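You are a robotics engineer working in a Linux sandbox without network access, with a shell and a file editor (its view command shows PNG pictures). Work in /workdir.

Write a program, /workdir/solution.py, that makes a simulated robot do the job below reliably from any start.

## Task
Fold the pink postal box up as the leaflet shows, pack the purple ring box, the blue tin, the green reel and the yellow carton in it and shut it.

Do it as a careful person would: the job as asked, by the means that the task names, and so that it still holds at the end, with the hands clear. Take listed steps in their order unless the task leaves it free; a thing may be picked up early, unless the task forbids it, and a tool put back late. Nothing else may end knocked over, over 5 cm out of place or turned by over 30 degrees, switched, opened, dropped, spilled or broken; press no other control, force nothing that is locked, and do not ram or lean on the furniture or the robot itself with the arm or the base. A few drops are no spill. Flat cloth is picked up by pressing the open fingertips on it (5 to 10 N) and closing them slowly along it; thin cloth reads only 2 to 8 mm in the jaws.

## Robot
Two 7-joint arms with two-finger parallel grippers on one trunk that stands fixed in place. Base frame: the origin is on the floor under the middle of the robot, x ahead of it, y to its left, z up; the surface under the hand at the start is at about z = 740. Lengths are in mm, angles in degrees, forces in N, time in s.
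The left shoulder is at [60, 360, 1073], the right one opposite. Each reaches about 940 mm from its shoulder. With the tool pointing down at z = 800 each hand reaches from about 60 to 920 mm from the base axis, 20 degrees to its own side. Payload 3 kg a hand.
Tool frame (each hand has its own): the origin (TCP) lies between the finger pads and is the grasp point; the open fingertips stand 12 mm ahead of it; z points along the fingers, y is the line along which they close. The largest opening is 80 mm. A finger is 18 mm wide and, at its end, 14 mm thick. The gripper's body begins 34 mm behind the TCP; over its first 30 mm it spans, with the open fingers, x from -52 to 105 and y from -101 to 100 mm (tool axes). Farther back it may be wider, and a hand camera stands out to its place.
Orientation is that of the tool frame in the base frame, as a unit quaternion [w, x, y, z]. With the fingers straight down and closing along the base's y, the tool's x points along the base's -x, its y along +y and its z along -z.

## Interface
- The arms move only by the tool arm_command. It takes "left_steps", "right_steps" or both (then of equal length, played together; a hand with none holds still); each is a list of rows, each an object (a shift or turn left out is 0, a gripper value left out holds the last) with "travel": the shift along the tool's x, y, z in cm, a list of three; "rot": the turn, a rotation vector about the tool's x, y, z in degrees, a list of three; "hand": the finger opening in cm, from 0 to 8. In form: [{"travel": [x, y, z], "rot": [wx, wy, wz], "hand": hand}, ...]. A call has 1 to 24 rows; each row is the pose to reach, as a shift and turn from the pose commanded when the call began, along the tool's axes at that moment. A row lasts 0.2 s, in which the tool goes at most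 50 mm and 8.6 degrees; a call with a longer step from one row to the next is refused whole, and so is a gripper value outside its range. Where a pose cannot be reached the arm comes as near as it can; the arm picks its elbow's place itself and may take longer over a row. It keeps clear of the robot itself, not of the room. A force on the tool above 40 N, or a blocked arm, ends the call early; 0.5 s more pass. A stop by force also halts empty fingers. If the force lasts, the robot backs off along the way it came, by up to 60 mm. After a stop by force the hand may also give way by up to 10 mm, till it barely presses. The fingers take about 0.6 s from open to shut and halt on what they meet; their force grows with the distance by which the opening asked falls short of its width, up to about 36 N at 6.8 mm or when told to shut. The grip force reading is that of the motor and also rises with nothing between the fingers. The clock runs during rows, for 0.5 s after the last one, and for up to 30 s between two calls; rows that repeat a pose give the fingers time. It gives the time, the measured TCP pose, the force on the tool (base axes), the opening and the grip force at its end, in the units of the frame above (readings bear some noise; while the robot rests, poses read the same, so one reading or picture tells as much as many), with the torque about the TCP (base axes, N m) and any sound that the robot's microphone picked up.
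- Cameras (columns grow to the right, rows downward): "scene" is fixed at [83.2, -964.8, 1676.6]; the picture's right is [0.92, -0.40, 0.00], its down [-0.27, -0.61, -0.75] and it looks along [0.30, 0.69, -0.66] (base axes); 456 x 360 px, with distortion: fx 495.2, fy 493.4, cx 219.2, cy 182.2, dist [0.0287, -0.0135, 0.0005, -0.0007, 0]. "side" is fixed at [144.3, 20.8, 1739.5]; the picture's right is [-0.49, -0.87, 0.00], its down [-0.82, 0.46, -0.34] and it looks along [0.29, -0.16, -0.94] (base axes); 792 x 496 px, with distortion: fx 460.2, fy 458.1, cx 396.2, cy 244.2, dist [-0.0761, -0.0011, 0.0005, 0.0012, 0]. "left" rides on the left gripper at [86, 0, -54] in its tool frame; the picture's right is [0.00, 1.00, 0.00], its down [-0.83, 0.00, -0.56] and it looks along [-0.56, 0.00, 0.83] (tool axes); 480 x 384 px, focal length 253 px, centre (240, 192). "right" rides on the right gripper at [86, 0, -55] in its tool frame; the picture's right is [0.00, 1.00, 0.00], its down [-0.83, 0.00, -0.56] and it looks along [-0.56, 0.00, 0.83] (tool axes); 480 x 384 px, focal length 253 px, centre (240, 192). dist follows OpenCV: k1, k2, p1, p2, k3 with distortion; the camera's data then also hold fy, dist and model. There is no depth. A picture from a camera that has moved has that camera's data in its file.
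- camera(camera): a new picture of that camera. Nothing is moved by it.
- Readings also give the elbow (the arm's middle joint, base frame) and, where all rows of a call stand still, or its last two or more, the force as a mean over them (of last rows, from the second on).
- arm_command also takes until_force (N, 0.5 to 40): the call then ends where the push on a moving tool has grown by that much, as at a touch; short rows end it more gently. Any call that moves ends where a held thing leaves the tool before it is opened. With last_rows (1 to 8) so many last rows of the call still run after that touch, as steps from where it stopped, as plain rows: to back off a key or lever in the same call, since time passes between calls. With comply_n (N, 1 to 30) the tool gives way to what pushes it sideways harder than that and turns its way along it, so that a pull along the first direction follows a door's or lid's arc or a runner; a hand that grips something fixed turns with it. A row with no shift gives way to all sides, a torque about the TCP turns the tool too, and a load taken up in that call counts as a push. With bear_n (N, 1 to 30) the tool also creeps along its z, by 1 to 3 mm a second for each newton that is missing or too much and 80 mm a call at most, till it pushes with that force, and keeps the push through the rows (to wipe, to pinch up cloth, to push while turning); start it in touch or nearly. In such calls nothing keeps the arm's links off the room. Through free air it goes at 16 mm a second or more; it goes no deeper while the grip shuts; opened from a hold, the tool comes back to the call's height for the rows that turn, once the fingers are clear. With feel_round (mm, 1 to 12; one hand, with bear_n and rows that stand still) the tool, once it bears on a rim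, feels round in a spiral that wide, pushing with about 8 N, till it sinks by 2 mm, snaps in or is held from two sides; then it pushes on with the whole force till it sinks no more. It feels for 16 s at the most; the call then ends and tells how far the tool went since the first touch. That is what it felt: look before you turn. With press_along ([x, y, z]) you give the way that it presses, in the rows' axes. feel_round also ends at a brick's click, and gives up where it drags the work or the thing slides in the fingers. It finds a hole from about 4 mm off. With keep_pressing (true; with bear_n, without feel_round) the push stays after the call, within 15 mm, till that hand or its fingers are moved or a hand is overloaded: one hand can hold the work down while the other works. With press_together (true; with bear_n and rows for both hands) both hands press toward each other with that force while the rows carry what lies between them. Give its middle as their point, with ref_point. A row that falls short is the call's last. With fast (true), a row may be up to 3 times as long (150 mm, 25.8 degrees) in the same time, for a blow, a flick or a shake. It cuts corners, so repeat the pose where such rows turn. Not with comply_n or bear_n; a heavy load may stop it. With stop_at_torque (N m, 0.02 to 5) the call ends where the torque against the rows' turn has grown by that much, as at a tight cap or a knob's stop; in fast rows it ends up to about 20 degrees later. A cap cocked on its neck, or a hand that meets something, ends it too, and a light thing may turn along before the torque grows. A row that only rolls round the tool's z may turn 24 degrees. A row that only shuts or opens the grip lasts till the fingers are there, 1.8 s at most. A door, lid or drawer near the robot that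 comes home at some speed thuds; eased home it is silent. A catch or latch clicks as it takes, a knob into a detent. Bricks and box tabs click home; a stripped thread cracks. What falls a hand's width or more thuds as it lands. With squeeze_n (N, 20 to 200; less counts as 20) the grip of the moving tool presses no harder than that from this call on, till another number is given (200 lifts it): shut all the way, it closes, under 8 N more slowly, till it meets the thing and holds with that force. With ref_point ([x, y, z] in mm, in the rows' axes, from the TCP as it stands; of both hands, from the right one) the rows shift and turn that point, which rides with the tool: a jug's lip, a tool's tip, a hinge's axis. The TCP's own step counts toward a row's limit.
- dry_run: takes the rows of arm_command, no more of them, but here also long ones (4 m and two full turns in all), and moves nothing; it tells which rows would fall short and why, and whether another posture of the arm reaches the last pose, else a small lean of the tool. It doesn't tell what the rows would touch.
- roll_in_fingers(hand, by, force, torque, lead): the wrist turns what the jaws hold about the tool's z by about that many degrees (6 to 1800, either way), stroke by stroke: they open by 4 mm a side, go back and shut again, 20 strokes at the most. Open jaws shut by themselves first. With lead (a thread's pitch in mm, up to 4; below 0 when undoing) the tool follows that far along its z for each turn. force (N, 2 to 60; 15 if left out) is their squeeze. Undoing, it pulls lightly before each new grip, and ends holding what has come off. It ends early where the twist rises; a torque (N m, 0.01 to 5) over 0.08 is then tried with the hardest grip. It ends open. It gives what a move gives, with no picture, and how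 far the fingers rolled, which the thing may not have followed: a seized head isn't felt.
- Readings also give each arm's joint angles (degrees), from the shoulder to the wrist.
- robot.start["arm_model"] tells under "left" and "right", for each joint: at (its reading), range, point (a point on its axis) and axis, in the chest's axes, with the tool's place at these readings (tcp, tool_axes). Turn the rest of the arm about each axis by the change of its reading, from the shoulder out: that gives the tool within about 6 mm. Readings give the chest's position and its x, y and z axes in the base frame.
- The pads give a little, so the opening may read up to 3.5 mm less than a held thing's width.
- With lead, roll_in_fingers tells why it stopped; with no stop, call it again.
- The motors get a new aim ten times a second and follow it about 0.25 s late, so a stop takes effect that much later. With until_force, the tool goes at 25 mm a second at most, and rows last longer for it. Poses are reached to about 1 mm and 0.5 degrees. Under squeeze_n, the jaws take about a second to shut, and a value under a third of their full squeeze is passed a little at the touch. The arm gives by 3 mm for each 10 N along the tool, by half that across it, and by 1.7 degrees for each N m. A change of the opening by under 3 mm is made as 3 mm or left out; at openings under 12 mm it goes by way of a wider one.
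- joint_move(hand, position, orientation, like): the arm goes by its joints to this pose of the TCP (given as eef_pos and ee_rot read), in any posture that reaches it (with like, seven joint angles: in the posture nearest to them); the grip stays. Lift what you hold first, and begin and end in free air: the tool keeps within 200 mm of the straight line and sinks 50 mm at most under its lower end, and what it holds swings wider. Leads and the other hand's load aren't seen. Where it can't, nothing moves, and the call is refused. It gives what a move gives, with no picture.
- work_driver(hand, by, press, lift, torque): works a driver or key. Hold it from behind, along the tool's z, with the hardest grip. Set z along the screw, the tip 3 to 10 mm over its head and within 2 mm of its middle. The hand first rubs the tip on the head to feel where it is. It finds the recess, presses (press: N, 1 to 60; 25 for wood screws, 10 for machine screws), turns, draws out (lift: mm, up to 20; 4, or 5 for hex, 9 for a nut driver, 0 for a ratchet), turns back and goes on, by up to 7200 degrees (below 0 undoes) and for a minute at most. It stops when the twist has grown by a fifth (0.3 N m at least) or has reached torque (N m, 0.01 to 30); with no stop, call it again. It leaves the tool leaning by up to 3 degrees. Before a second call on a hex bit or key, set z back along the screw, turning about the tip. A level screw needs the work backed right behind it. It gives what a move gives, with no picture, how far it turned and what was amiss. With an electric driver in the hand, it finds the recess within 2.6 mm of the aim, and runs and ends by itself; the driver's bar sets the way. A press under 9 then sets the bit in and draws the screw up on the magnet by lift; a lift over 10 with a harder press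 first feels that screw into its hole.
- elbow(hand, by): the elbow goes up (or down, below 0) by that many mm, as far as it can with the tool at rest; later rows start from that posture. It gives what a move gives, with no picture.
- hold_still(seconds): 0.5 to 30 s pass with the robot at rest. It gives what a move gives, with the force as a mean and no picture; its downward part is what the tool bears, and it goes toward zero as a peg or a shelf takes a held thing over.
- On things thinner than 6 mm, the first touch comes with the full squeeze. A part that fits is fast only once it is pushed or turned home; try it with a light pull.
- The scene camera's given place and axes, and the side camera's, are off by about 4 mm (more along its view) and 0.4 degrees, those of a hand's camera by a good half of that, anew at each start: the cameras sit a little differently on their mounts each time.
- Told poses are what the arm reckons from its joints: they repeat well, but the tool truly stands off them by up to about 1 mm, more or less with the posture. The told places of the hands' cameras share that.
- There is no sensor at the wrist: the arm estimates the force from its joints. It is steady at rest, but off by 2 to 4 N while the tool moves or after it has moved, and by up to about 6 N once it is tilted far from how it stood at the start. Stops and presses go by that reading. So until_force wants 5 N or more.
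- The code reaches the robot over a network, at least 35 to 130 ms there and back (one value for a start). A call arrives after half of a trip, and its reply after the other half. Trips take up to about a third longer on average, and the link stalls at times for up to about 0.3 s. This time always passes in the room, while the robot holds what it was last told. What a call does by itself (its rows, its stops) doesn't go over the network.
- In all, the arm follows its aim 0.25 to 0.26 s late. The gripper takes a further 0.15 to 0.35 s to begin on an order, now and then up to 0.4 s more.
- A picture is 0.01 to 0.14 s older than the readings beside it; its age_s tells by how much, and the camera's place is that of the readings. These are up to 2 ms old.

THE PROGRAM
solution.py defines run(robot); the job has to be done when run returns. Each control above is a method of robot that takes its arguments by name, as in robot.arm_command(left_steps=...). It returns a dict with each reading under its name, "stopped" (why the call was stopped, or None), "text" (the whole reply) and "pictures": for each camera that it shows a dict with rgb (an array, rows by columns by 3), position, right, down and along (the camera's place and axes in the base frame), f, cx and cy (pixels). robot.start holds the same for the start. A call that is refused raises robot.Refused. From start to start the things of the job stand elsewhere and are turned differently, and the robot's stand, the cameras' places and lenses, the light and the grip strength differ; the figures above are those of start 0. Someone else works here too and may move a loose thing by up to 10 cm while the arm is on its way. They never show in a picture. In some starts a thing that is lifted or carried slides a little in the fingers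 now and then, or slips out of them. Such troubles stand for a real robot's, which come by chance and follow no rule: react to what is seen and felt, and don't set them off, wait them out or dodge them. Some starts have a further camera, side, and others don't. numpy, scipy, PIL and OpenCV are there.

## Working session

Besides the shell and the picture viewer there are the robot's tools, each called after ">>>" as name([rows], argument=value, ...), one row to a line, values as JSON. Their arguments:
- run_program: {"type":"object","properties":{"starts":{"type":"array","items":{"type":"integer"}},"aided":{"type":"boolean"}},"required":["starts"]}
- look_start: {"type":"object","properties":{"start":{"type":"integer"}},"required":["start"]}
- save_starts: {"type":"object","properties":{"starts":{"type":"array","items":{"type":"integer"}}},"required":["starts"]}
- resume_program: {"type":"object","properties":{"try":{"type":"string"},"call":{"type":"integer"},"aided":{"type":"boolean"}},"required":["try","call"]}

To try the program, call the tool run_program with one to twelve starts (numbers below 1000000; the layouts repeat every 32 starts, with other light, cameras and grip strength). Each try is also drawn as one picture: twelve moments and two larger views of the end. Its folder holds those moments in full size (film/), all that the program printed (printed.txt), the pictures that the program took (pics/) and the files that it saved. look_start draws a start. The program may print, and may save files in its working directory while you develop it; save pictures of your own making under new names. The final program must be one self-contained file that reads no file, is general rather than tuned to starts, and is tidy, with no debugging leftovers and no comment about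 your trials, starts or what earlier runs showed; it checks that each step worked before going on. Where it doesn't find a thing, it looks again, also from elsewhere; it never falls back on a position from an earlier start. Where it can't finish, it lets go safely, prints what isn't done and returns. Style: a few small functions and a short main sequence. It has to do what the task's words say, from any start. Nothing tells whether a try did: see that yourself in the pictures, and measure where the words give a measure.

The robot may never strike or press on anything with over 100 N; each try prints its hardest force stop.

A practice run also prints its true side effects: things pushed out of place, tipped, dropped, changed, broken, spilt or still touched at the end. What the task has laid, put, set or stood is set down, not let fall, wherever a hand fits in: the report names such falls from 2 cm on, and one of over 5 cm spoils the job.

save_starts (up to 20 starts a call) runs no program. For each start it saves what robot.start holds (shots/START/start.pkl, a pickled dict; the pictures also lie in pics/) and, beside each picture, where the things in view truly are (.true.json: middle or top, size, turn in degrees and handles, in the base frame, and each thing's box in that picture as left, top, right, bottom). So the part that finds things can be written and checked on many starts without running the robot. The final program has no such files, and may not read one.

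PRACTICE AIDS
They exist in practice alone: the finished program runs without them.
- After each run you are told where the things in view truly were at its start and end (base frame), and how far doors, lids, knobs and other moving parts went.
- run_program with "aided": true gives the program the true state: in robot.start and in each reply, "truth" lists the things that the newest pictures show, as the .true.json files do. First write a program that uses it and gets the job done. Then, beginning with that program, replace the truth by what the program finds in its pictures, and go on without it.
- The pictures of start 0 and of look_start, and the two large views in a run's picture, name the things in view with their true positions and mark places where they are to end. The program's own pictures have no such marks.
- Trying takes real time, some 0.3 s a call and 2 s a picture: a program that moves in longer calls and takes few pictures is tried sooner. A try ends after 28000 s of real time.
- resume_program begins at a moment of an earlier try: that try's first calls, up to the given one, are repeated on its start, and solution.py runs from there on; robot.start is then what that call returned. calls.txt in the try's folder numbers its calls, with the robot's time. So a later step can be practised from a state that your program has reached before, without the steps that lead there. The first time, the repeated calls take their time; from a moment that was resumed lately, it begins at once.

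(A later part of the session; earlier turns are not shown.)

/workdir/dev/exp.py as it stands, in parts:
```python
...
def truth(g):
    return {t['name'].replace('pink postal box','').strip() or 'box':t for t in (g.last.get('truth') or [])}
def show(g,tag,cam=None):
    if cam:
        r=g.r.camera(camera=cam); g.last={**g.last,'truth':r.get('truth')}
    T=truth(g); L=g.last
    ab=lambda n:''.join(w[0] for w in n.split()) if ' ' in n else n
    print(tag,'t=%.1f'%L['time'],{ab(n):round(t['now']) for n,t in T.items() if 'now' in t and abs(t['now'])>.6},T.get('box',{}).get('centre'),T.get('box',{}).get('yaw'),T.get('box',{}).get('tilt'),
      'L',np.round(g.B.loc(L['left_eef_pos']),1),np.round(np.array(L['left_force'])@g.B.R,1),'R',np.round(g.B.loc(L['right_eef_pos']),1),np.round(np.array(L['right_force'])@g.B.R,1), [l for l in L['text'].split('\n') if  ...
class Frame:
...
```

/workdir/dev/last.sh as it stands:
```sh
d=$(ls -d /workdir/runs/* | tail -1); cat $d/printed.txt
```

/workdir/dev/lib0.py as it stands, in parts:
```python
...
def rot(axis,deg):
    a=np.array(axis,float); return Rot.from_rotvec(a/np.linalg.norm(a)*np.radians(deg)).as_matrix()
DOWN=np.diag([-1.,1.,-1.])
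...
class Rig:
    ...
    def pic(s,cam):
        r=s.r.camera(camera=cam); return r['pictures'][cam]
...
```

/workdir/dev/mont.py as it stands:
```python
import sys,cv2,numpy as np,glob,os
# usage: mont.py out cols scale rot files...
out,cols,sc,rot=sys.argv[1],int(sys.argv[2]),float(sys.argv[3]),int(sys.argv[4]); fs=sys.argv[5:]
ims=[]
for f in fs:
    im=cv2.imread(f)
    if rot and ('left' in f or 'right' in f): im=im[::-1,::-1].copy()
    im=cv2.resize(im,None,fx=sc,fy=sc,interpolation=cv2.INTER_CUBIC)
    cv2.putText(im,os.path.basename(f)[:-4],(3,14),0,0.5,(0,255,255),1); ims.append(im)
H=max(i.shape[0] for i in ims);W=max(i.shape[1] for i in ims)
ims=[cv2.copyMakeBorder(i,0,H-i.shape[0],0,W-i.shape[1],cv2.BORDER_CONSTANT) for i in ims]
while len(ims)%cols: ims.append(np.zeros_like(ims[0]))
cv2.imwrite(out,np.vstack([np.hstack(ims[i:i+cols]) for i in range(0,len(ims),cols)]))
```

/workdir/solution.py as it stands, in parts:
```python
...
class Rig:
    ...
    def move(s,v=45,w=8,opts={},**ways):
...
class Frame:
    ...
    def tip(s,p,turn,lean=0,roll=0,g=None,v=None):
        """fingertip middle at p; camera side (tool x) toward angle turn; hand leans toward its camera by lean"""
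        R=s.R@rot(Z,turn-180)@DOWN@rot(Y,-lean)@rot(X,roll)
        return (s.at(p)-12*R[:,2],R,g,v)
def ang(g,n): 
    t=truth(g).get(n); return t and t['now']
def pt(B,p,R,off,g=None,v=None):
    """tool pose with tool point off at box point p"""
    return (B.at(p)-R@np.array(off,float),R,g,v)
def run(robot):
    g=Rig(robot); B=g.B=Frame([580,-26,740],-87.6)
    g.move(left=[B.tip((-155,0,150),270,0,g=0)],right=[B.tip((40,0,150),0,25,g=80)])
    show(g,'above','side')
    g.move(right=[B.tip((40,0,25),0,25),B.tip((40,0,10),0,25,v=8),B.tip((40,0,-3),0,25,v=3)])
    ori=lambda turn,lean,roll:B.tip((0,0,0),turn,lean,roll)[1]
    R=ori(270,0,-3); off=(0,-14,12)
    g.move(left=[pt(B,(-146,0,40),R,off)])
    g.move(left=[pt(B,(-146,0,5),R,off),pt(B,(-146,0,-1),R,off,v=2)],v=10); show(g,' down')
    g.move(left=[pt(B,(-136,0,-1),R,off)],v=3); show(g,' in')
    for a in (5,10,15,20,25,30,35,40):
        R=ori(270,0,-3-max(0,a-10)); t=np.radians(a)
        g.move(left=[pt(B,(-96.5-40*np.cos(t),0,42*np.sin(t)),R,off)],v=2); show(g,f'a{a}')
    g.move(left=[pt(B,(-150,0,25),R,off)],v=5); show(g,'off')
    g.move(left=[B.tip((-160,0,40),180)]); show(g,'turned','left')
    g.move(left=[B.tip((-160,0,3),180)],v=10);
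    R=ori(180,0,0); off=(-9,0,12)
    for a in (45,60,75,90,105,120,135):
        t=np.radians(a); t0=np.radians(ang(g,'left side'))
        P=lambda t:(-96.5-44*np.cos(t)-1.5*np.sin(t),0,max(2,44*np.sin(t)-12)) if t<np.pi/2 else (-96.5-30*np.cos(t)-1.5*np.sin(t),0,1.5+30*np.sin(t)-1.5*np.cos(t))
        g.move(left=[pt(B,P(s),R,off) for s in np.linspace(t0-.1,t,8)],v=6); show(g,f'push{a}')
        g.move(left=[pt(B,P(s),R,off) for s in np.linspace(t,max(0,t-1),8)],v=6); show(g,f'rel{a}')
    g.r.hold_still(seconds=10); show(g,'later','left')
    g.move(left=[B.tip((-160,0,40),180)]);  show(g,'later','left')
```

>>> run_program(starts=[22], aided=true)

```text
start 22: the program ran to its end; ended at 86 s after 36 calls; force stops 1, the hardest at 50 N; side effects: postal is still touched; picture: runs/010_start22/film.png
truly, at the start (base frame, mm): pink postal box middle [580.0, -26.0, 741.0], turned -88.0 degrees; purple ring box middle [626.0, 265.0, 755.0], turned -69.0 degrees; pink postal box inside top [581.0, -26.0, 743.0], turned -88.0 degrees; blue tin middle [763.0, 136.0, 751.0], turned -147.0 degrees; green reel middle [684.0, -227.0, 750.0], turned -128.0 degrees; yellow carton middle [505.0, -239.0, 751.0], turned 91.0 degrees; pink postal box right front ear middle [494.0, -147.0, 741.0], turned to -0.0 degrees (shut 90.0, open 0.0); pink postal box right side middle [584.0, -144.0, 741.0], turned to 0.0 degrees (shut 90.0, open 0.0); pink postal box left back ear middle [662.0, 96.0, 741.0], turned to 0.0 degrees (shut 90.0, open 0.0); pink postal box left side middle [575.0, 92.0, 741.0], turned to 0.0 degrees (shut 90.0, open 0.0); pink postal box left lid wing middle [749.0, 89.0, 741.0], turned to 0.0 degrees (shut 90.0, open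 0.0); pink postal box right back ear middle [672.0, -140.0, 741.0], turned to 0.0 degrees (shut 90.0, open 0.0); pink postal box left front ear middle [485.0, 88.0, 741.0], turned to -0.0 degrees (shut 90.0, open 0.0); pink postal box front wall middle [491.0, -29.0, 741.0], turned to -0.0 degrees (shut 90.0, open 0.0); pink postal box wall top middle [467.0, -30.0, 741.0], turned to -0.0 degrees (shut 90.0, open 0.0); pink postal box inner wall middle [442.0, -31.0, 741.0], turned to 0.0 degrees (shut 90.0, open 0.0)
truly, at the end (base frame, mm): pink postal box middle [583.0, -27.0, 741.0], turned -87.0 degrees; purple ring box middle [626.0, 265.0, 755.0], turned -69.0 degrees; pink postal box inside top [584.0, -27.0, 743.0], turned -87.0 degrees; blue tin middle [763.0, 136.0, 751.0], turned -147.0 degrees; green reel middle [684.0, -227.0, 750.0], turned -128.0 degrees; yellow carton middle [505.0, -239.0, 751.0], turned 91.0 degrees; pink postal box left side middle [577.0, 91.0, 742.0], turned to 0.1 degrees (shut 90.0, open 0.0); pink postal box right side middle [588.0, -145.0, 742.0], turned to 0.0 degrees (shut 90.0, open 0.0); pink postal box front wall middle [494.0, -31.0, 742.0], turned to 0.0 degrees (shut 90.0, open 0.0); pink postal box back wall middle [671.0, -23.0, 741.0], turned to 0.0 degrees (shut 90.0, open 0.0); pink postal box left back ear middle [665.0, 95.0, 742.0], turned to 0.0 degrees (shut 90.0, open 0.0); pink postal box left front ear middle [487.0, 87.0, 742.0], turned to 0.0 degrees (shut 90.0, open 0.0); pink postal box right back ear middle [676.0, -141.0, 742.0], turned to 0.0 degrees (shut 90.0, open 0.0); pink postal box right front ear middle [498.0, -149.0, 742.0], turned to 0.0 degrees (shut 90.0, open 0.0); pink postal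 box wall top middle [470.0, -32.0, 742.0], turned to -0.0 degrees (shut 90.0, open 0.0); pink postal box inner wall middle [445.0, -33.0, 742.0], turned to -0.0 degrees (shut 90.0, open 0.0)
truly, parts that move: pink postal box right front ear turns from 90 (shut) to 0 (open) degrees: -0 at the start, -0 to -0 on the way, 0 at the end; pink postal box right side turns from 90 (shut) to 0 (open) degrees: 0 at the start, 0 to 0 on the way, 0 at the end; pink postal box left back ear turns from 90 (shut) to 0 (open) degrees: 0 at the start, 0 to 0 on the way, 0 at the end; pink postal box left side turns from 90 (shut) to 0 (open) degrees: 0 at the start, 0 to 14.6 on the way, 0.1 at the end; pink postal box left lid wing turns from 90 (shut) to 0 (open) degrees: 0 at the start, 0 to 0 on the way, 0 at the end; pink postal box right back ear turns from 90 (shut) to 0 (open) degrees: 0 at the start, 0 to 0 on the way, 0 at the end; pink postal box left front ear turns from 90 (shut) to 0 (open) degrees: -0 at the start, -0 to -0 on the way, 0 at the end; pink postal box front wall turns from 90 (shut) to 0 (open) degrees: -0 at the start, -0 to -0 on the way, 0 at the end
1 -1.4  0.7] R [45.1  1.2 17.4] [ 0.1 -6.7 20.1] []
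off t=21.9 {} [581.0, -26.0, 741.0] -88.0 0 L [-159.4   -0.3   35.7] [ 1.3 -0.8  0.4] R [45.1  1.2 17.4] [ 0.1 -6.8 20.4] []
turned t=25.2 {} [581.0, -26.0, 741.0] -88.0 0 L [-165.6   -0.1   44.6] [0.7 0.7 0.6] R [45.1  1.3 17.4] [ 0.3 -6.8 20.4] []
STOPPED stopped in row 4 (left hand): the force on the tool passed its limit at 50 N (the readings are from after the stop); the commanded pose is now the measured one
push45 t=29.6 {} [581.0, -27.0, 741.0] -88.0 0 L [-138.3    2.    30.7] [ 1.6 -1.7  1.6] R [45.2  1.3 17.8] [ 0.1 -1.8  0. ] []
rel45 t=31.8 {} [581.0, -27.0, 741.0] -88.0 0 L [-150.1    2.2   13.4] [ 0.8 -1.7  0.2] R [45.1  1.3 17.8] [-0.1 -1.9 -0.1] []
push60 t=34.9 {} [581.0, -27.0, 741.0] -87.0 0 L [-129.     1.9   37.6] [ 0.1  0.8 -0.1] R [45.2  1.3 17.8] [ 0.3 -1.7 -0.5] []
rel60 t=38.1 {} [581.0, -27.0, 741.0] -87.0 0 L [-149.4    2.2   13.1] [ 1.4 -0.2  1.8] R [45.2  1.3 17.8] [ 0.4 -1.9 -0.2] []
push75 t=41.4 {} [581.0, -27.0, 741.0] -87.0 0 L [-119.     2.1   42. ] [0.9 0.9 1.1] R [45.2  1.3 17.8] [-0.3 -2.  -0.6] []
rel75 t=44.8 {} [581.0, -27.0, 741.0] -87.0 0 L [-148.3    2.    13.7] [ 0.7 -1.6  1.6] R [45.2  1.3 17.8] [ 0.1 -2.2 -0.2] []
push90 t=48.1 {} [582.0, -27.0, 741.0] -87.0 0 L [-107.    2.   43.] [ 0.5 -0.4  1.1] R [45.2  1.3 17.8] [-0.2 -2.5  0.1] []
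rel90 t=51.7 {} [582.0, -27.0, 741.0] -87.0 0 L [-143.4    2.4   23.1] [-0.5 -1.8 -0.3] R [45.2  1.3 17.8] [-0.1 -2.3 -0.1] []
push105 t=55.6 {} [582.0, -27.0, 741.0] -87.0 0 L [-99.2   2.   42.7] [-0.2 -1.9 -0.2] R [45.2  1.3 17.8] [-0.2 -2.2 -0.3] []
rel105 t=58.8 {} [582.0, -27.0, 741.0] -87.0 0 L [-136.3    2.3   31.8] [ 2.4 -1.3  2. ] R [45.2  1.3 17.8] [ 0.2 -2.1 -0.6] []
push120 t=63.5 {} [582.0, -27.0, 741.0] -87.0 0 L [-92.1   2.2  39.3] [ 1.2 -1.8 -1.8] R [45.1  1.3 17.8] [-0.4 -2.3 -0.1] []
rel120 t=66.3 {} [582.0, -27.0, 741.0] -87.0 0 L [-127.7    2.3   38.4] [ 2.2 -0.2 -0.1] R [45.2  1.3 17.8] [ 0.1 -2.3  0. ] []
push135 t=71.5 {} [582.0, -27.0, 741.0] -87.0 0 L [-85.6   2.3  35.1] [-0.8 -1.   0.8] R [45.1  1.3 17.8] [ 0.  -2.  -0.4] []
rel135 t=74.0 {} [582.0, -27.0, 741.0] -87.0 0 L [-116.8    2.1   42.3] [ 1.2 -1.1  0.4] R [45.2  1.3 17.8] [ 0.5 -2.2 -0.2] []
later t=74.0 {} [582.0, -27.0, 741.0] -87.0 0 L [-116.8    2.1   42.3] [ 1.2 -1.1  0.4] R [45.2  1.3 17.8] [ 0.5 -2.2 -0.2] []
later t=85.7 {} [583.0, -27.0, 741.0] -87.0 0 L [-160.7    2.1   51. ] [ 2.5 -2.2  0.3] R [45.3  1.3 17.8] [-0.9 -1.1 -0.2] []
```

```bash
bash /workdir/dev/last.sh | head -12
```

```text
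above t=3.0 {} [580.0, -26.0, 741.0] -88.0 0 L [-155.4   -0.7  162.5] [ 0.8 -0.6  1.4] R [ 44.6   0.2 160.7] [ 1.4 -1.9 -1.3] []
 down t=9.3 {} [580.0, -25.0, 741.0] -88.0 0 L [-158.8   -0.6   13.1] [ 1.1 -0.4  5.2] R [44.6  0.4 17.5] [-0.7 -7.3 20.5] []
 in t=10.7 {} [580.0, -25.0, 741.0] -88.0 0 L [-152.3   -0.7   13.1] [-5.6 -2.   5.1] R [44.6  0.5 17.5] [-0.6 -7.3 20.5] []
a5 t=12.0 {'ls': 4} [580.0, -26.0, 741.0] -88.0 0 L [-152.    -0.5   15.7] [-1.9  0.5 -1.4] R [44.6  0.5 17.5] [-0.7 -7.2 20.3] []
a10 t=13.0 {'ls': 8} [580.0, -26.0, 741.0] -88.0 0 L [-151.7   -0.6   18.8] [-5.2 -1.2 -1.6] R [44.6  0.5 17.5] [-0.5 -7.4 20.6] []
a15 t=14.3 {'ls': 12} [580.0, -26.0, 741.0] -88.0 0 L [-150.    -0.4   23.2] [-4.5  0.3 -2.9] R [44.7  0.6 17.5] [-0.6 -7.2 20.5] []
a20 t=15.5 {'ls': 15} [580.0, -26.0, 741.0] -88.0 0 L [-148.1   -0.8   27.5] [-6.  -1.7 -2.1] R [44.7  0.7 17.5] [-0.7 -7.1 20.5] []
a25 t=16.8 {} [581.0, -26.0, 741.0] -88.0 0 L [-142.1   -0.8   33.7] [-0.7 -2.  -0.1] R [45.1  1.1 17.4] [-0.2 -6.4 19.6] []
a30 t=18.0 {} [581.0, -26.0, 741.0] -88.0 0 L [-139.4    0.    38.4] [ 0.1 -1.2 -0.9] R [45.1  1.1 17.4] [-0.4 -6.8 20.1] []
a35 t=19.2 {} [581.0, -26.0, 741.0] -88.0 0 L [-137.1   -0.5   40. ] [-1.  -1.4  0.8] R [45.1  1.1 17.4] [ 0.3 -6.9 20.3] []
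a40 t=20.3 {} [581.0, -26.0, 741.0] -88.0 0 L [-137.1   -0.5   40.1] [-1.1 -1.4  0.7] R [45.1  1.2 17.4] [ 0.1 -6.7 20.1] []
off t=21.9 {} [581.0, -26.0, 741.0] -88.0 0 L [-159.4   -0.3   35.7] [ 1.3 -0.8  0.4] R [45.1  1.2 17.4] [ 0.1 -6.8 20.4] []
```

```bash
cd /workdir && python3 - <<'E'
s=open('solution.py').read()
s=s.replace("pt(B,(-136,0,-1),R,off)","pt(B,(-133.5,0,-1),R,off)").replace("-96.5-40*np.cos(t),0,42*np.sin(t)","-96.5-37*np.cos(t),0,40*np.sin(t)")
s=s.replace("-3-max(0,a-10)","-3-min(15,max(0,a-12))")
s=s.replace("    g.move(left=[B.tip((-160,0,3),180)],v=10);","    if ang(g,'left side')<5: return\n    g.move(left=[B.tip((-160,0,3),180)],v=10);")
s=s.replace("(40,0,-3)","(40,0,-4)")
open('solution.py','w').write(s)
E
```

```text
(no output)
```

>>> run_program(starts=[22], aided=true)

```text
start 22: the program ran to its end; ended at 82 s after 36 calls; force stops 0; side effects: postal is still touched; picture: runs/011_start22/film.png
truly, at the start (base frame, mm): pink postal box middle [580.0, -26.0, 741.0], turned -88.0 degrees; purple ring box middle [626.0, 265.0, 755.0], turned -69.0 degrees; pink postal box inside top [581.0, -26.0, 743.0], turned -88.0 degrees; blue tin middle [763.0, 136.0, 751.0], turned -147.0 degrees; green reel middle [684.0, -227.0, 750.0], turned -128.0 degrees; yellow carton middle [505.0, -239.0, 751.0], turned 91.0 degrees; pink postal box right front ear middle [494.0, -147.0, 741.0], turned to -0.0 degrees (shut 90.0, open 0.0); pink postal box right side middle [584.0, -144.0, 741.0], turned to 0.0 degrees (shut 90.0, open 0.0); pink postal box left back ear middle [662.0, 96.0, 741.0], turned to 0.0 degrees (shut 90.0, open 0.0); pink postal box left side middle [575.0, 92.0, 741.0], turned to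 0.0 degrees (shut 90.0, open 0.0); pink postal box left lid wing middle [749.0, 89.0, 741.0], turned to 0.0 degrees (shut 90.0, open 0.0); pink postal box right back ear middle [672.0, -140.0, 741.0], turned to 0.0 degrees (shut 90.0, open 0.0); pink postal box left front ear middle [485.0, 88.0, 741.0], turned to -0.0 degrees (shut 90.0, open 0.0); pink postal box front wall middle [491.0, -29.0, 741.0], turned to -0.0 degrees (shut 90.0, open 0.0); pink postal box wall top middle [467.0, -30.0, 741.0], turned to -0.0 degrees (shut 90.0, open 0.0); pink postal box inner wall middle [442.0, -31.0, 741.0], turned to 0.0 degrees (shut 90.0, open 0.0)
truly, at the end (base frame, mm): pink postal box middle [582.0, -27.0, 741.0], turned -88.0 degrees; purple ring box middle [626.0, 265.0, 755.0], turned -69.0 degrees; pink postal box inside top [584.0, -27.0, 743.0], turned -88.0 degrees; blue tin middle [763.0, 136.0, 751.0], turned -147.0 degrees; green reel middle [684.0, -227.0, 750.0], turned -128.0 degrees; yellow carton middle [505.0, -239.0, 751.0], turned 91.0 degrees; pink postal box left side middle [578.0, 78.0, 761.0], turned to 66.4 degrees (shut 90.0, open 0.0); pink postal box right side middle [587.0, -145.0, 742.0], turned to 0.0 degrees (shut 90.0, open 0.0); pink postal box back wall middle [670.0, -23.0, 741.0], turned to 0.0 degrees (shut 90.0, open 0.0); pink postal box front wall middle [494.0, -30.0, 742.0], turned to 0.0 degrees (shut 90.0, open 0.0); pink postal box left front ear middle [488.0, 75.0, 761.0], turned to 0.0 degrees (shut 90.0, open 0.0); pink postal box left back ear middle [665.0, 82.0, 761.0], turned to 0.0 degrees (shut 90.0, open 0.0); pink postal box right back ear middle [675.0, -141.0, 742.0], turned to 0.0 degrees (shut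 90.0, open 0.0); pink postal box right front ear middle [497.0, -148.0, 742.0], turned to 0.0 degrees (shut 90.0, open 0.0); pink postal box wall top middle [469.0, -31.0, 742.0], turned to -0.0 degrees (shut 90.0, open 0.0); pink postal box inner wall middle [445.0, -32.0, 742.0], turned to -0.0 degrees (shut 90.0, open 0.0)
truly, parts that move: pink postal box right front ear turns from 90 (shut) to 0 (open) degrees: -0 at the start, -0 to -0 on the way, 0 at the end; pink postal box right side turns from 90 (shut) to 0 (open) degrees: 0 at the start, 0 to 0 on the way, 0 at the end; pink postal box left back ear turns from 90 (shut) to 0 (open) degrees: 0 at the start, 0 to 0 on the way, 0 at the end; pink postal box left side turns from 90 (shut) to 0 (open) degrees: 0 at the start, 0 to 130.4 on the way, 66.4 at the end; pink postal box left lid wing turns from 90 (shut) to 0 (open) degrees: 0 at the start, 0 to 0 on the way, 0 at the end; pink postal box right back ear turns from 90 (shut) to 0 (open) degrees: 0 at the start, 0 to 0 on the way, 0 at the end; pink postal box left front ear turns from 90 (shut) to 0 (open) degrees: -0 at the start, -0 to -0 on the way, 0 at the end; pink postal box front wall turns from 90 (shut) to 0 (open) degrees: -0 at the start, -0 to -0 on the way, 0 at the end
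0.1   40.5] [-8.1  0.   1.5] R [45.9  1.2 17.5] [ 2.4 -6.9 21. ] []
off t=21.8 {'ls': 12} [581.0, -27.0, 741.0] -88.0 0 L [-159.6   -0.4   41.8] [ 1.4 -0.7 -0.1] R [45.9  1.2 17.5] [ 2.2 -7.1 21.4] []
turned t=24.8 {'ls': 12} [581.0, -27.0, 741.0] -88.0 0 L [-160.1   -0.7   52.6] [-0.  -0.4 -0.1] R [45.8  1.3 17.5] [ 2.1 -6.9 21.3] []
push45 t=28.8 {'ls': 33} [581.0, -27.0, 741.0] -88.0 0 L [-141.1   -0.1   31.7] [-7.3 -0.8  0.9] R [45.9  1.4 17.5] [ 2.1 -6.5 21.3] []
rel45 t=31.1 {'ls': 13} [582.0, -27.0, 741.0] -88.0 0 L [-149.8   -0.5   14.7] [ 0.8 -1.5 -0.3] R [45.8  1.6 17.4] [ 1.9 -6.3 21. ] []
push60 t=33.3 {'ls': 52} [582.0, -27.0, 741.0] -88.0 0 L [-131.7    0.5   40.3] [-7.3 -2.   3.7] R [45.9  1.7 17.4] [ 2.1 -5.7 20.7] []
rel60 t=36.5 {'ls': 24} [582.0, -27.0, 741.0] -88.0 0 L [-149.8   -0.4   14.6] [ 0.4 -1.5  0.6] R [45.9  1.8 17.4] [ 2.1 -5.8 20.9] []
push75 t=40.0 {'ls': 71} [582.0, -27.0, 741.0] -88.0 0 L [-119.6    0.7   44.7] [-5.   0.5  2.9] R [45.9  1.9 17.4] [ 2.2 -5.8 21.1] []
rel75 t=43.4 {'ls': 34} [582.0, -27.0, 741.0] -88.0 0 L [-147.5   -0.5   14.4] [ 0.5 -1.   0.9] R [45.9  1.9 17.4] [ 2.8 -6.6 22.3] []
push90 t=47.3 {'ls': 87} [582.0, -27.0, 741.0] -88.0 0 L [-108.     0.3   45.1] [-1.5 -2.   2.9] R [45.9  2.  17.4] [ 1.9 -5.4 20.8] []
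rel90 t=50.9 {'ls': 43} [582.0, -27.0, 741.0] -88.0 0 L [-143.6   -0.6   24.4] [ 1.6 -1.8 -0.3] R [45.8  2.  17.4] [ 2.3 -5.6 21.2] []
push105 t=54.4 {'ls': 99} [582.0, -27.0, 741.0] -88.0 0 L [-101.1    0.2   43.5] [-4.9 -1.9  1.3] R [45.8  2.1 17.4] [ 1.8 -4.9 20.5] []
rel105 t=57.6 {'ls': 49} [582.0, -27.0, 741.0] -88.0 0 L [-136.4   -1.    32.9] [1.9 0.4 0.8] R [45.8  2.1 17.4] [ 2.  -4.8 20.8] []
push120 t=60.9 {'ls': 116} [582.0, -27.0, 741.0] -88.0 0 L [-92.6  -0.5  41.4] [-2.9 -1.8  2. ] R [45.8  2.1 17.4] [ 2.  -4.5 20.2] []
rel120 t=63.7 {'ls': 61} [582.0, -27.0, 741.0] -88.0 0 L [-126.6   -0.2   40. ] [ 1.3 -1.2 -1.4] R [45.8  2.2 17.5] [ 1.8 -4.6 20.6] []
push135 t=66.8 {'ls': 130} [582.0, -27.0, 741.0] -88.0 0 L [-86.1  -0.2  37.7] [-0.6 -0.2  3.3] R [45.8  2.2 17.5] [ 1.4 -4.7 20.6] []
rel135 t=69.2 {'ls': 76} [582.0, -27.0, 741.0] -88.0 0 L [-116.2   -0.7   43.7] [ 0.8 -2.   0.3] R [45.8  2.2 17.5] [ 1.6 -4.3 20.3] []
later t=69.2 {'ls': 76} [582.0, -27.0, 741.0] -88.0 0 L [-116.2   -0.7   43.7] [ 0.8 -2.   0.3] R [45.8  2.2 17.5] [ 1.6 -4.3 20.3] []
later t=81.6 {'ls': 66} [582.0, -27.0, 741.0] -88.0 0 L [-159.4    0.1   52.8] [1.3 0.3 2.6] R [45.7  2.3 17.5] [ 1.1 -4.2 20.5] []
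```

```bash
bash /workdir/dev/last.sh | head -12
```

```text
above t=3.0 {} [580.0, -26.0, 741.0] -88.0 0 L [-155.2   -0.3  162.2] [-0.7 -0.9  0.7] R [ 44.2  -0.4 161. ] [ 1.4 -2.  -0.9] []
 down t=9.1 {} [580.0, -26.0, 741.0] -88.0 0 L [-159.    -0.6   13.1] [ 1.4 -2.6  5.3] R [44.4  0.  17.4] [ 0.9 -8.1 19.9] []
 in t=10.7 {} [580.0, -26.0, 741.0] -88.0 0 L [-152.    -0.7   13.1] [-10.5  -2.7   6.1] R [44.4  0.1 17.4] [ 1.4 -8.  20. ] []
a5 t=12.0 {'ls': 2} [581.0, -27.0, 741.0] -88.0 0 L [-150.7    0.    14.9] [-7.7 -0.2 -0.4] R [45.5  0.9 17.5] [ 1.8 -7.6 21.1] []
a10 t=13.0 {'ls': 7} [581.0, -27.0, 741.0] -88.0 0 L [-150.7    0.    18.5] [-9.3 -1.1 -1.2] R [45.5  0.9 17.5] [ 1.9 -7.5 21.1] []
a15 t=14.3 {'ls': 12} [581.0, -27.0, 741.0] -88.0 0 L [-148.8    0.    22.6] [-9.   2.2 -2.5] R [45.6  1.  17.5] [ 1.8 -7.7 21.4] []
a20 t=15.5 {'ls': 16} [581.0, -27.0, 741.0] -88.0 0 L [-147.2   -0.1   26.8] [-9.9 -0.5 -0.5] R [45.7  1.  17.5] [ 2.  -7.5 21.4] []
a25 t=16.8 {'ls': 21} [581.0, -27.0, 741.0] -88.0 0 L [-144.7   -0.1   31.4] [-9.  -0.2 -0.5] R [45.8  1.1 17.5] [ 2.9 -7.1 21.3] []
a30 t=17.8 {'ls': 26} [581.0, -27.0, 741.0] -88.0 0 L [-142.5   -0.    34.8] [-7.5  1.3 -0.5] R [45.8  1.1 17.5] [ 2.6 -7.2 21. ] []
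a35 t=18.9 {'ls': 30} [581.0, -27.0, 741.0] -88.0 0 L [-141.    -0.1   37.3] [-8.2 -0.4  0.5] R [45.9  1.1 17.5] [ 2.4 -7.1 21.1] []
a40 t=19.9 {'ls': 34} [581.0, -27.0, 741.0] -88.0 0 L [-139.1   -0.1   40.5] [-8.1  0.   1.5] R [45.9  1.2 17.5] [ 2.4 -6.9 21. ] []
off t=21.8 {'ls': 12} [581.0, -27.0, 741.0] -88.0 0 L [-159.6   -0.4   41.8] [ 1.4 -0.7 -0.1] R [45.9  1.2 17.5] [ 2.2 -7.1 21.4] []
```

```bash
cd /workdir && tail -3 runs/011_start22/calls.txt; cat dev/lib0.py dev/exp.py > solution.py; cat >> solution.py <<'E'
def run(robot):
    g=Rig(robot); B=g.B=Frame([582,-27,740],-87.6)
    show(g,'start','left')
    R=B.tip((0,0,0),180,0,0)[1]; off=(-9,0,12)
    def P(a,r=30):
        t=np.radians(a); return (-96.5-r*np.cos(t)-1.5*np.sin(t),0,1.5+r*np.sin(t)-1.5*np.cos(t))
    def wait(s): g.last=g.r.hold_still(seconds=s)
    def go(a0,a1): g.move(left=[pt(B,P(s),R,off) for s in np.linspace(a0,a1,10)],v=8)
    def rel(a):
        go(a,80); g.move(left=[B.tip((-150,0,30),180)],v=15); show(g,'  rel')
    g.move(left=[B.tip((-150,0,30),180)],v=15)
    for a,hold in ((135,0),(135,0),(135,10),(150,0),(165,0),(178,0),(178,10)):
        go(70,a); show(g,f'push{a} hold{hold}')
        if hold: wait(hold)
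        rel(a)
    for i in range(3):
        wait(10); show(g,'later')
    g.pic('left')
E
```

```text
34 80.0 s camera
35 81.6 s arm_command
36 81.7 s camera
```

>>> resume_program(try="runs/011_start22", call=35, aided=true)

```text
start 22: the program ran to its end; ended at 190 s after 29 calls; force stops 2, the hardest at 56 N; side effects: postal is still touched; picture: runs/012_start22/film.png
truly, at the start (base frame, mm): pink postal box middle [580.0, -26.0, 741.0], turned -88.0 degrees; purple ring box middle [626.0, 265.0, 755.0], turned -69.0 degrees; pink postal box inside top [581.0, -26.0, 743.0], turned -88.0 degrees; blue tin middle [763.0, 136.0, 751.0], turned -147.0 degrees; green reel middle [684.0, -227.0, 750.0], turned -128.0 degrees; yellow carton middle [505.0, -239.0, 751.0], turned 91.0 degrees; pink postal box right front ear middle [494.0, -147.0, 741.0], turned to -0.0 degrees (shut 90.0, open 0.0); pink postal box right side middle [584.0, -144.0, 741.0], turned to 0.0 degrees (shut 90.0, open 0.0); pink postal box left back ear middle [662.0, 96.0, 741.0], turned to 0.0 degrees (shut 90.0, open 0.0); pink postal box left side middle [575.0, 92.0, 741.0], turned to 0.0 degrees (shut 90.0, open 0.0); pink postal box left lid wing middle [749.0, 89.0, 741.0], turned to 0.0 degrees (shut 90.0, open 0.0); pink postal box right back ear middle [672.0, -140.0, 741.0], turned to 0.0 degrees (shut 90.0, open 0.0); pink postal box left front ear middle [485.0, 88.0, 741.0], turned to -0.0 degrees (shut 90.0, open 0.0); pink postal box front wall middle [491.0, -29.0, 741.0], turned to -0.0 degrees (shut 90.0, open 0.0); pink postal box wall top middle [467.0, -30.0, 741.0], turned to -0.0 degrees (shut 90.0, open 0.0); pink postal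 box inner wall middle [442.0, -31.0, 741.0], turned to 0.0 degrees (shut 90.0, open 0.0)
truly, at the end (base frame, mm): pink postal box middle [586.0, -37.0, 742.0], turned -88.0 degrees; purple ring box middle [626.0, 265.0, 755.0], turned -69.0 degrees; pink postal box inside top [588.0, -36.0, 743.0], turned -88.0 degrees; blue tin middle [763.0, 136.0, 751.0], turned -147.0 degrees; green reel middle [684.0, -227.0, 750.0], turned -128.0 degrees; yellow carton middle [505.0, -239.0, 751.0], turned 91.0 degrees; pink postal box left side middle [583.0, 60.0, 763.0], turned to 89.6 degrees (shut 90.0, open 0.0); pink postal box right side middle [591.0, -155.0, 742.0], turned to 0.0 degrees (shut 90.0, open 0.0); pink postal box front wall middle [498.0, -40.0, 742.0], turned to 0.0 degrees (shut 90.0, open 0.0); pink postal box left front ear middle [496.0, 71.0, 763.0], turned to -31.5 degrees (shut 90.0, open 0.0); pink postal box back wall middle [675.0, -33.0, 742.0], turned to 0.0 degrees (shut 90.0, open 0.0); pink postal box left back ear middle [666.0, 77.0, 763.0], turned to -33.1 degrees (shut 90.0, open 0.0); pink postal box wall top middle [473.0, -41.0, 742.0], turned to -0.0 degrees (shut 90.0, open 0.0); pink postal box right front ear middle [501.0, -158.0, 742.0], turned to 0.0 degrees (shut 90.0, open 0.0); pink postal box right back ear middle [679.0, -151.0, 742.0], turned to 0.0 degrees (shut 90.0, open 0.0); pink postal box inner wall middle [449.0, -42.0, 742.0], turned to -0.0 degrees (shut 90.0, open 0.0)
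truly, parts that move: pink postal box right front ear turns from 90 (shut) to 0 (open) degrees: -0 at the start, -0 to -0 on the way, 0 at the end; pink postal box right side turns from 90 (shut) to 0 (open) degrees: 0 at the start, 0 to 0 on the way, 0 at the end; pink postal box left back ear turns from 90 (shut) to 0 (open) degrees: 0 at the start, -58.2 to 0 on the way, -33.1 at the end; pink postal box left side turns from 90 (shut) to 0 (open) degrees: 0 at the start, 0 to 153.7 on the way, 89.6 at the end; pink postal box left lid wing turns from 90 (shut) to 0 (open) degrees: 0 at the start, 0 to 0 on the way, 0 at the end; pink postal box right back ear turns from 90 (shut) to 0 (open) degrees: 0 at the start, 0 to 0 on the way, 0 at the end; pink postal box left front ear turns from 90 (shut) to 0 (open) degrees: -0 at the start, -57.4 to -0 on the way, -31.5 at the end; pink postal box front wall turns from 90 (shut) to 0 (open) degrees: -0 at the start, -0 to -0 on the way, 0 at the end
[ 1.1  0.1 -0.5] R [44.7  0.4 17.4] [ 1.4 -4.2 20.5] []
push135 hold10 t=101.2 {'ls': 134, 'lbe': -1, 'lfe': -1} [582.0, -27.0, 741.0] -88.0 0 L [-85.4   0.6  36.6] [-2.7  0.   1.9] R [44.7  0.4 17.4] [ 1.  -3.3 19.5] []
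  rel t=115.8 {'ls': 80, 'lbe': -1, 'lfe': -1} [582.0, -27.0, 741.0] -88.0 0 L [-149.7    0.1   42. ] [ 0.7 -1.2  1.1] R [44.7  0.4 17.4] [ 1.4 -3.5 19.9] []
push150 hold0 t=119.3 {'ls': 142, 'lbe': -13, 'lfe': -13} [582.0, -27.0, 741.0] -88.0 0 L [-82.7   0.4  33.7] [-8.6 -5.5 12.1] R [44.7  0.5 17.4] [ 1.  -2.6 19.5] []
  rel t=123.2 {'ls': 82, 'lbe': -5, 'lfe': -5} [582.0, -27.0, 741.0] -88.0 0 L [-149.5   -0.1   41.6] [1.2 0.1 1. ] R [44.7  0.5 17.4] [ 1.7 -3.3 20.1] []
push165 hold0 t=126.6 {'ls': 147, 'lbe': -28, 'lfe': -28} [583.0, -27.0, 741.0] -88.0 0 L [-80.3   0.5  31.3] [-12.6  -8.2  21.7] R [44.8  0.5 17.4] [ 1.3 -2.  18.8] []
  rel t=130.5 {'ls': 85, 'lfe': -20, 'lbe': -20} [583.0, -27.0, 741.0] -88.0 0 L [-149.6   -0.2   41.7] [ 2.4 -0.8 -0.2] R [44.8  0.6 17.4] [ 2.  -3.5 19.9] []
STOPPED stopped in row 14 (left hand): the force on the tool passed its limit at 56 N (the readings are from after the stop); the commanded pose is now the measured one
push178 hold0 t=134.3 {'ls': 154, 'lfe': -57, 'lbe': -58} [585.0, -29.0, 742.0] -88.0 0 L [-77.3   0.8  28.5] [ 2.2 -0.7  4.6] R [45.4  1.6 17.9] [-0.9 -1.8  0.1] []
  rel t=139.2 {'ls': 89, 'lfe': -31, 'lbe': -33} [586.0, -29.0, 741.0] -88.0 0 L [-151.    -0.8   39.1] [-0.  -0.7  1.9] R [45.   1.9 17.7] [ 0.3 -3.1  4. ] []
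STOPPED stopped in row 14 (left hand): the force on the tool passed its limit at 40 N (the readings are from after the stop); the commanded pose is now the measured one
push178 hold10 t=142.9 {'ls': 152, 'lfe': -54, 'lbe': -55} [587.0, -32.0, 741.0] -89.0 0 L [-77.7   1.3  27.4] [ 0.3 -3.3  3.5] R [45.5  1.5 17.8] [-1.6 -0.6 -1.5] []
  rel t=157.6 {'ls': 90, 'lfe': -32, 'lbe': -33} [586.0, -37.0, 741.0] -88.0 0 L [-150.5   -0.4   40.2] [ 2.9 -2.3  1.9] R [45.4  1.9 17.8] [-1.2 -0.5 -1.3] []
later t=168.2 {'ls': 90, 'lfe': -32, 'lbe': -33} [586.0, -37.0, 742.0] -88.0 0 L [-150.4   -0.4   40.1] [ 3.  -2.3  1.8] R [45.4  1.9 17.8] [-1.4 -0.4 -1.4] []
later t=178.9 {'ls': 90, 'lfe': -32, 'lbe': -33} [586.0, -37.0, 742.0] -88.0 0 L [-150.5   -0.5   40.1] [ 2.9 -2.3  1.9] R [45.4  1.9 17.8] [-1.3 -0.5 -1.6] []
later t=189.5 {'ls': 90, 'lfe': -32, 'lbe': -33} [586.0, -37.0, 742.0] -88.0 0 L [-150.5   -0.5   40.1] [ 2.9 -2.3  2. ] R [45.4  1.9 17.8] [-1.1 -0.7 -1.5] []
```

```bash
cd /workdir; bash dev/last.sh | head -6; python3 dev/mont.py pics/m.png 2 2 0 $(ls runs/012_start22/pics/*_left.png | tail -2)
```

```text
start t=81.6 {'ls': 66} [582.0, -27.0, 741.0] -88.0 0 L [-160.5   -1.9   52.7] [1.3 0.3 2.6] R [44.7  0.2 17.4] [ 1.1 -4.2 20.5] []
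push135 hold0 t=86.2 {'ls': 134} [582.0, -27.0, 741.0] -88.0 0 L [-85.8   0.3  36.2] [ 0.2 -0.6  4.6] R [44.8  0.3 17.4] [ 1.1 -3.7 20. ] []
  rel t=90.2 {'ls': 71} [582.0, -27.0, 741.0] -88.0 0 L [-149.3   -0.2   41.7] [ 0.4 -0.9  2.4] R [44.8  0.3 17.4] [ 0.9 -3.7 20.1] []
push135 hold0 t=93.7 {'ls': 134} [582.0, -27.0, 741.0] -88.0 0 L [-85.5   0.1  36.7] [-3.1 -0.1  4. ] R [44.8  0.3 17.4] [ 1.1 -4.  20.3] []
  rel t=97.7 {'ls': 74} [582.0, -27.0, 741.0] -88.0 0 L [-149.6   -0.2   42.1] [ 1.1  0.1 -0.5] R [44.7  0.4 17.4] [ 1.4 -4.2 20.5] []
push135 hold10 t=101.2 {'ls': 134, 'lbe': -1, 'lfe': -1} [582.0, -27.0, 741.0] -88.0 0 L [-85.4   0.6  36.6] [-2.7  0.   1.9] R [44.7  0.4 17.4] [ 1.  -3.3 19.5] []
```

View /workdir/pics/m.png

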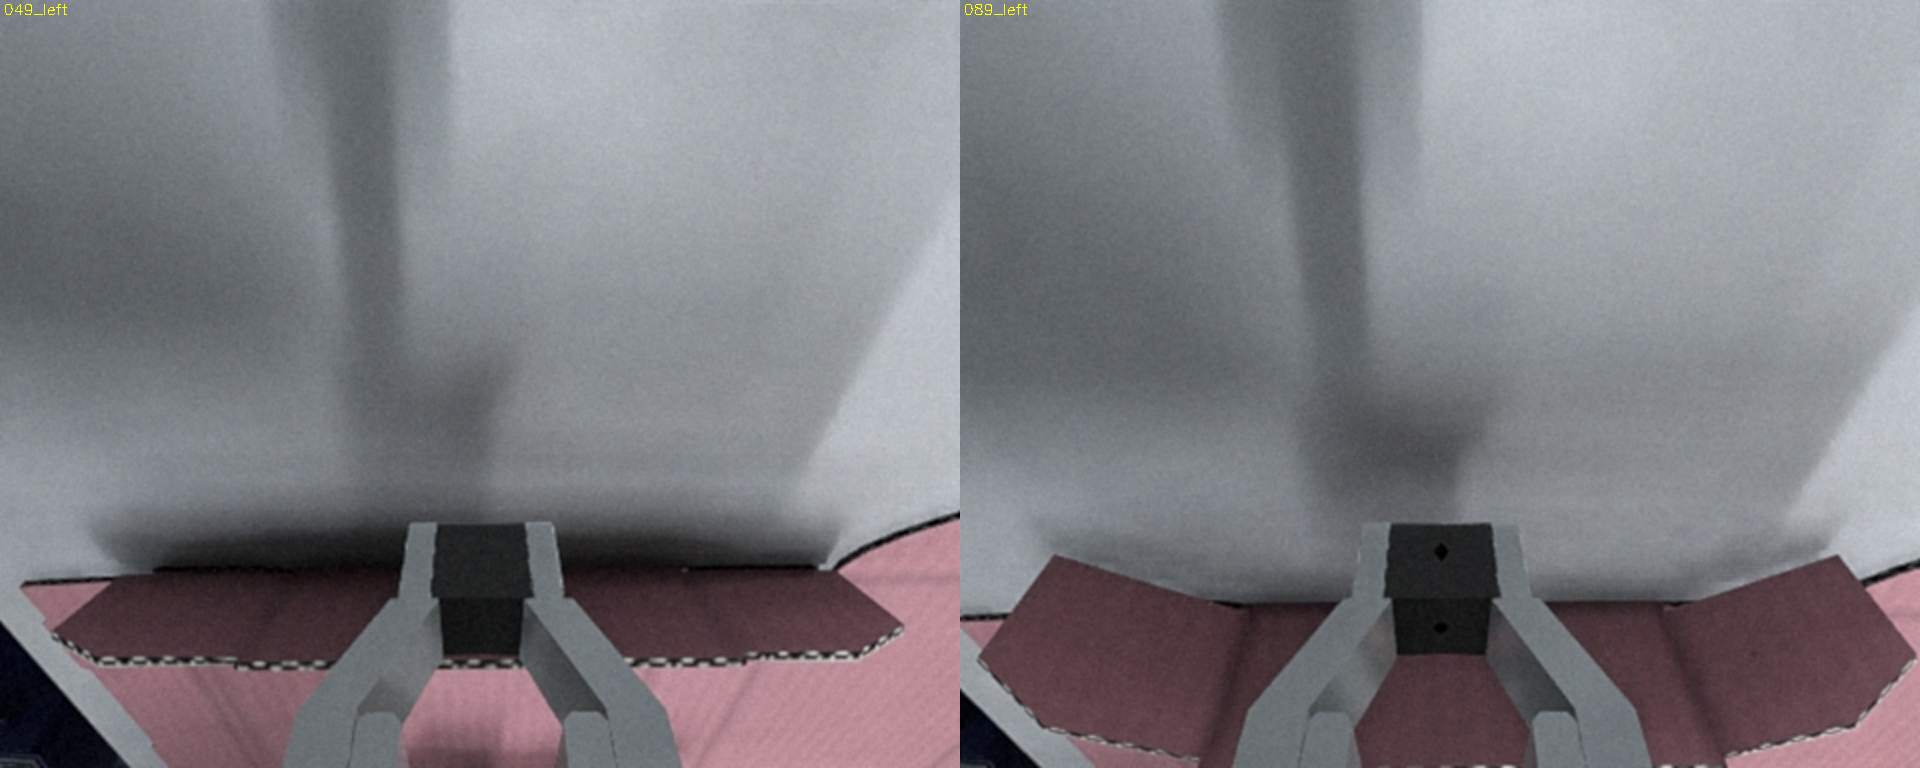

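```bash
cd /workdir
cat >> dev/exp.py <<'E'
import time
HAND={-1:'left',1:'right'}
def reframe(g):
    T=truth(g); P=[];Q=[]
    for n,q in (('box',(0,0)),('left side',(-96.5,0)),('right side',(96.5,0)),('front wall',(0,-66.5)),('back wall',(0,66.5))):
        if n in T: P.append(T[n].get('pivot',T[n]['centre'])[:2]); Q.append(q)
    P=np.array(P);Q=np.array(Q); p=P-P.mean(0); q=Q-Q.mean(0)
    yaw=np.degrees(np.arctan2((q[:,0]*p[:,1]-q[:,1]*p[:,0]).sum(),(p*q).sum())) if len(P)>2 else T['box']['yaw']
    c=P.mean(0)-rot(Z,yaw)[:2,:2]@Q.mean(0)
    g.B=Frame([c[0],c[1],740],yaw); return g.B
def wait(g,s): g.last=g.r.hold_still(seconds=s)
def ori(B,turn,lean=0,roll=0): return B.tip((0,0,0),turn,lean,roll)[1]
def OUT(s): return 90-90*s
def lift_side(g,s):
    B=reframe(g); me,other=HAND[s],HAND[-s]
    H=lambda z,v=None:B.tip((-s*40,0,z),OUT(-s),25,g=80,v=v)
    off=(0,14*s,12); R=ori(B,270,0,3*s)
    g.move(**{me:[pt(B,(s*146,0,90),R,off,0)],other:[H(90)]})
    g.move(**{me:[pt(B,(s*146,0,20),R,off),pt(B,(s*146,0,5),R,off,v=8),pt(B,(s*146,0,-1),R,off,v=2)],other:[H(25),H(10,8),H(-4,3)]})
    way=[pt(B,(s*133.5,0,-1),R,off,v=3)]
    for a in range(5,46,5):
        t=np.radians(a); way.append(pt(B,(s*(96.5+37*np.cos(t)),0,40*np.sin(t)),ori(B,270,0,s*(3+min(15,max(0,a-12)))),off,v=2))
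    g.move(**{me:way}); show(g,'lifted')
    g.move(**{me:[pt(B,(s*150,0,28),way[-1][1],off,v=8),pt(B,(s*150,0,90),R,off)]})
    g.move(**{other:[H(90)]}); show(g,'off')
def squeeze_sides(g,top=134):
    B=reframe(g)
    def P(s,a,v=6):
        t=np.radians(a)
        if a<=90: p=(96.5+43*np.cos(t)+1.5*np.sin(t),0,min(43*np.sin(t)-6,30))
        else: p=(96.5+30*np.cos(t)+1.5*np.sin(t),0,1.5+30*np.sin(t)-1.5*np.cos(t))
        return pt(B,(s*p[0],0,p[2]),ori(B,OUT(s)),(-9,0,12),0,v)
    return P
E
cat dev/lib0.py dev/exp.py > solution.py; cat >> solution.py <<'E'
def run(robot):
    t0=time.time()
    g=Rig(robot); reframe(g)
    g.move(left=[([500,250,1000],DOWN)],right=[([500,-300,1000],DOWN)]); show(g,'start','side')
    lift_side(g,-1); lift_side(g,1)
    B=reframe(g)
    if min(ang(g,'left side'),ang(g,'right side'))<10: return
    P=squeeze_sides(g)
    g.move(**{HAND[s]:[B.tip((s*156,0,90),OUT(s),g=0),B.tip((s*156,0,15),OUT(s)),B.tip((s*156,0,4),OUT(s),v=6)] for s in HAND})
    g.move(**{HAND[s]:[P(s,a,3) for a in range(15,61,5)] for s in HAND}); show(g,'60')
    for hold in (0.5,10,20,30,30):
        g.move(**{HAND[s]:[P(s,a) for a in (70,80,90,100,110,120,130,135)] for s in HAND}); show(g,'in')
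        wait(g,hold)
        g.move(**{HAND[s]:[P(s,a) for a in (120,105,90,75,60)] for s in HAND}); show(g,f'held {hold}')
    print(time.time()-t0)
E
```

```text
(no output)
```

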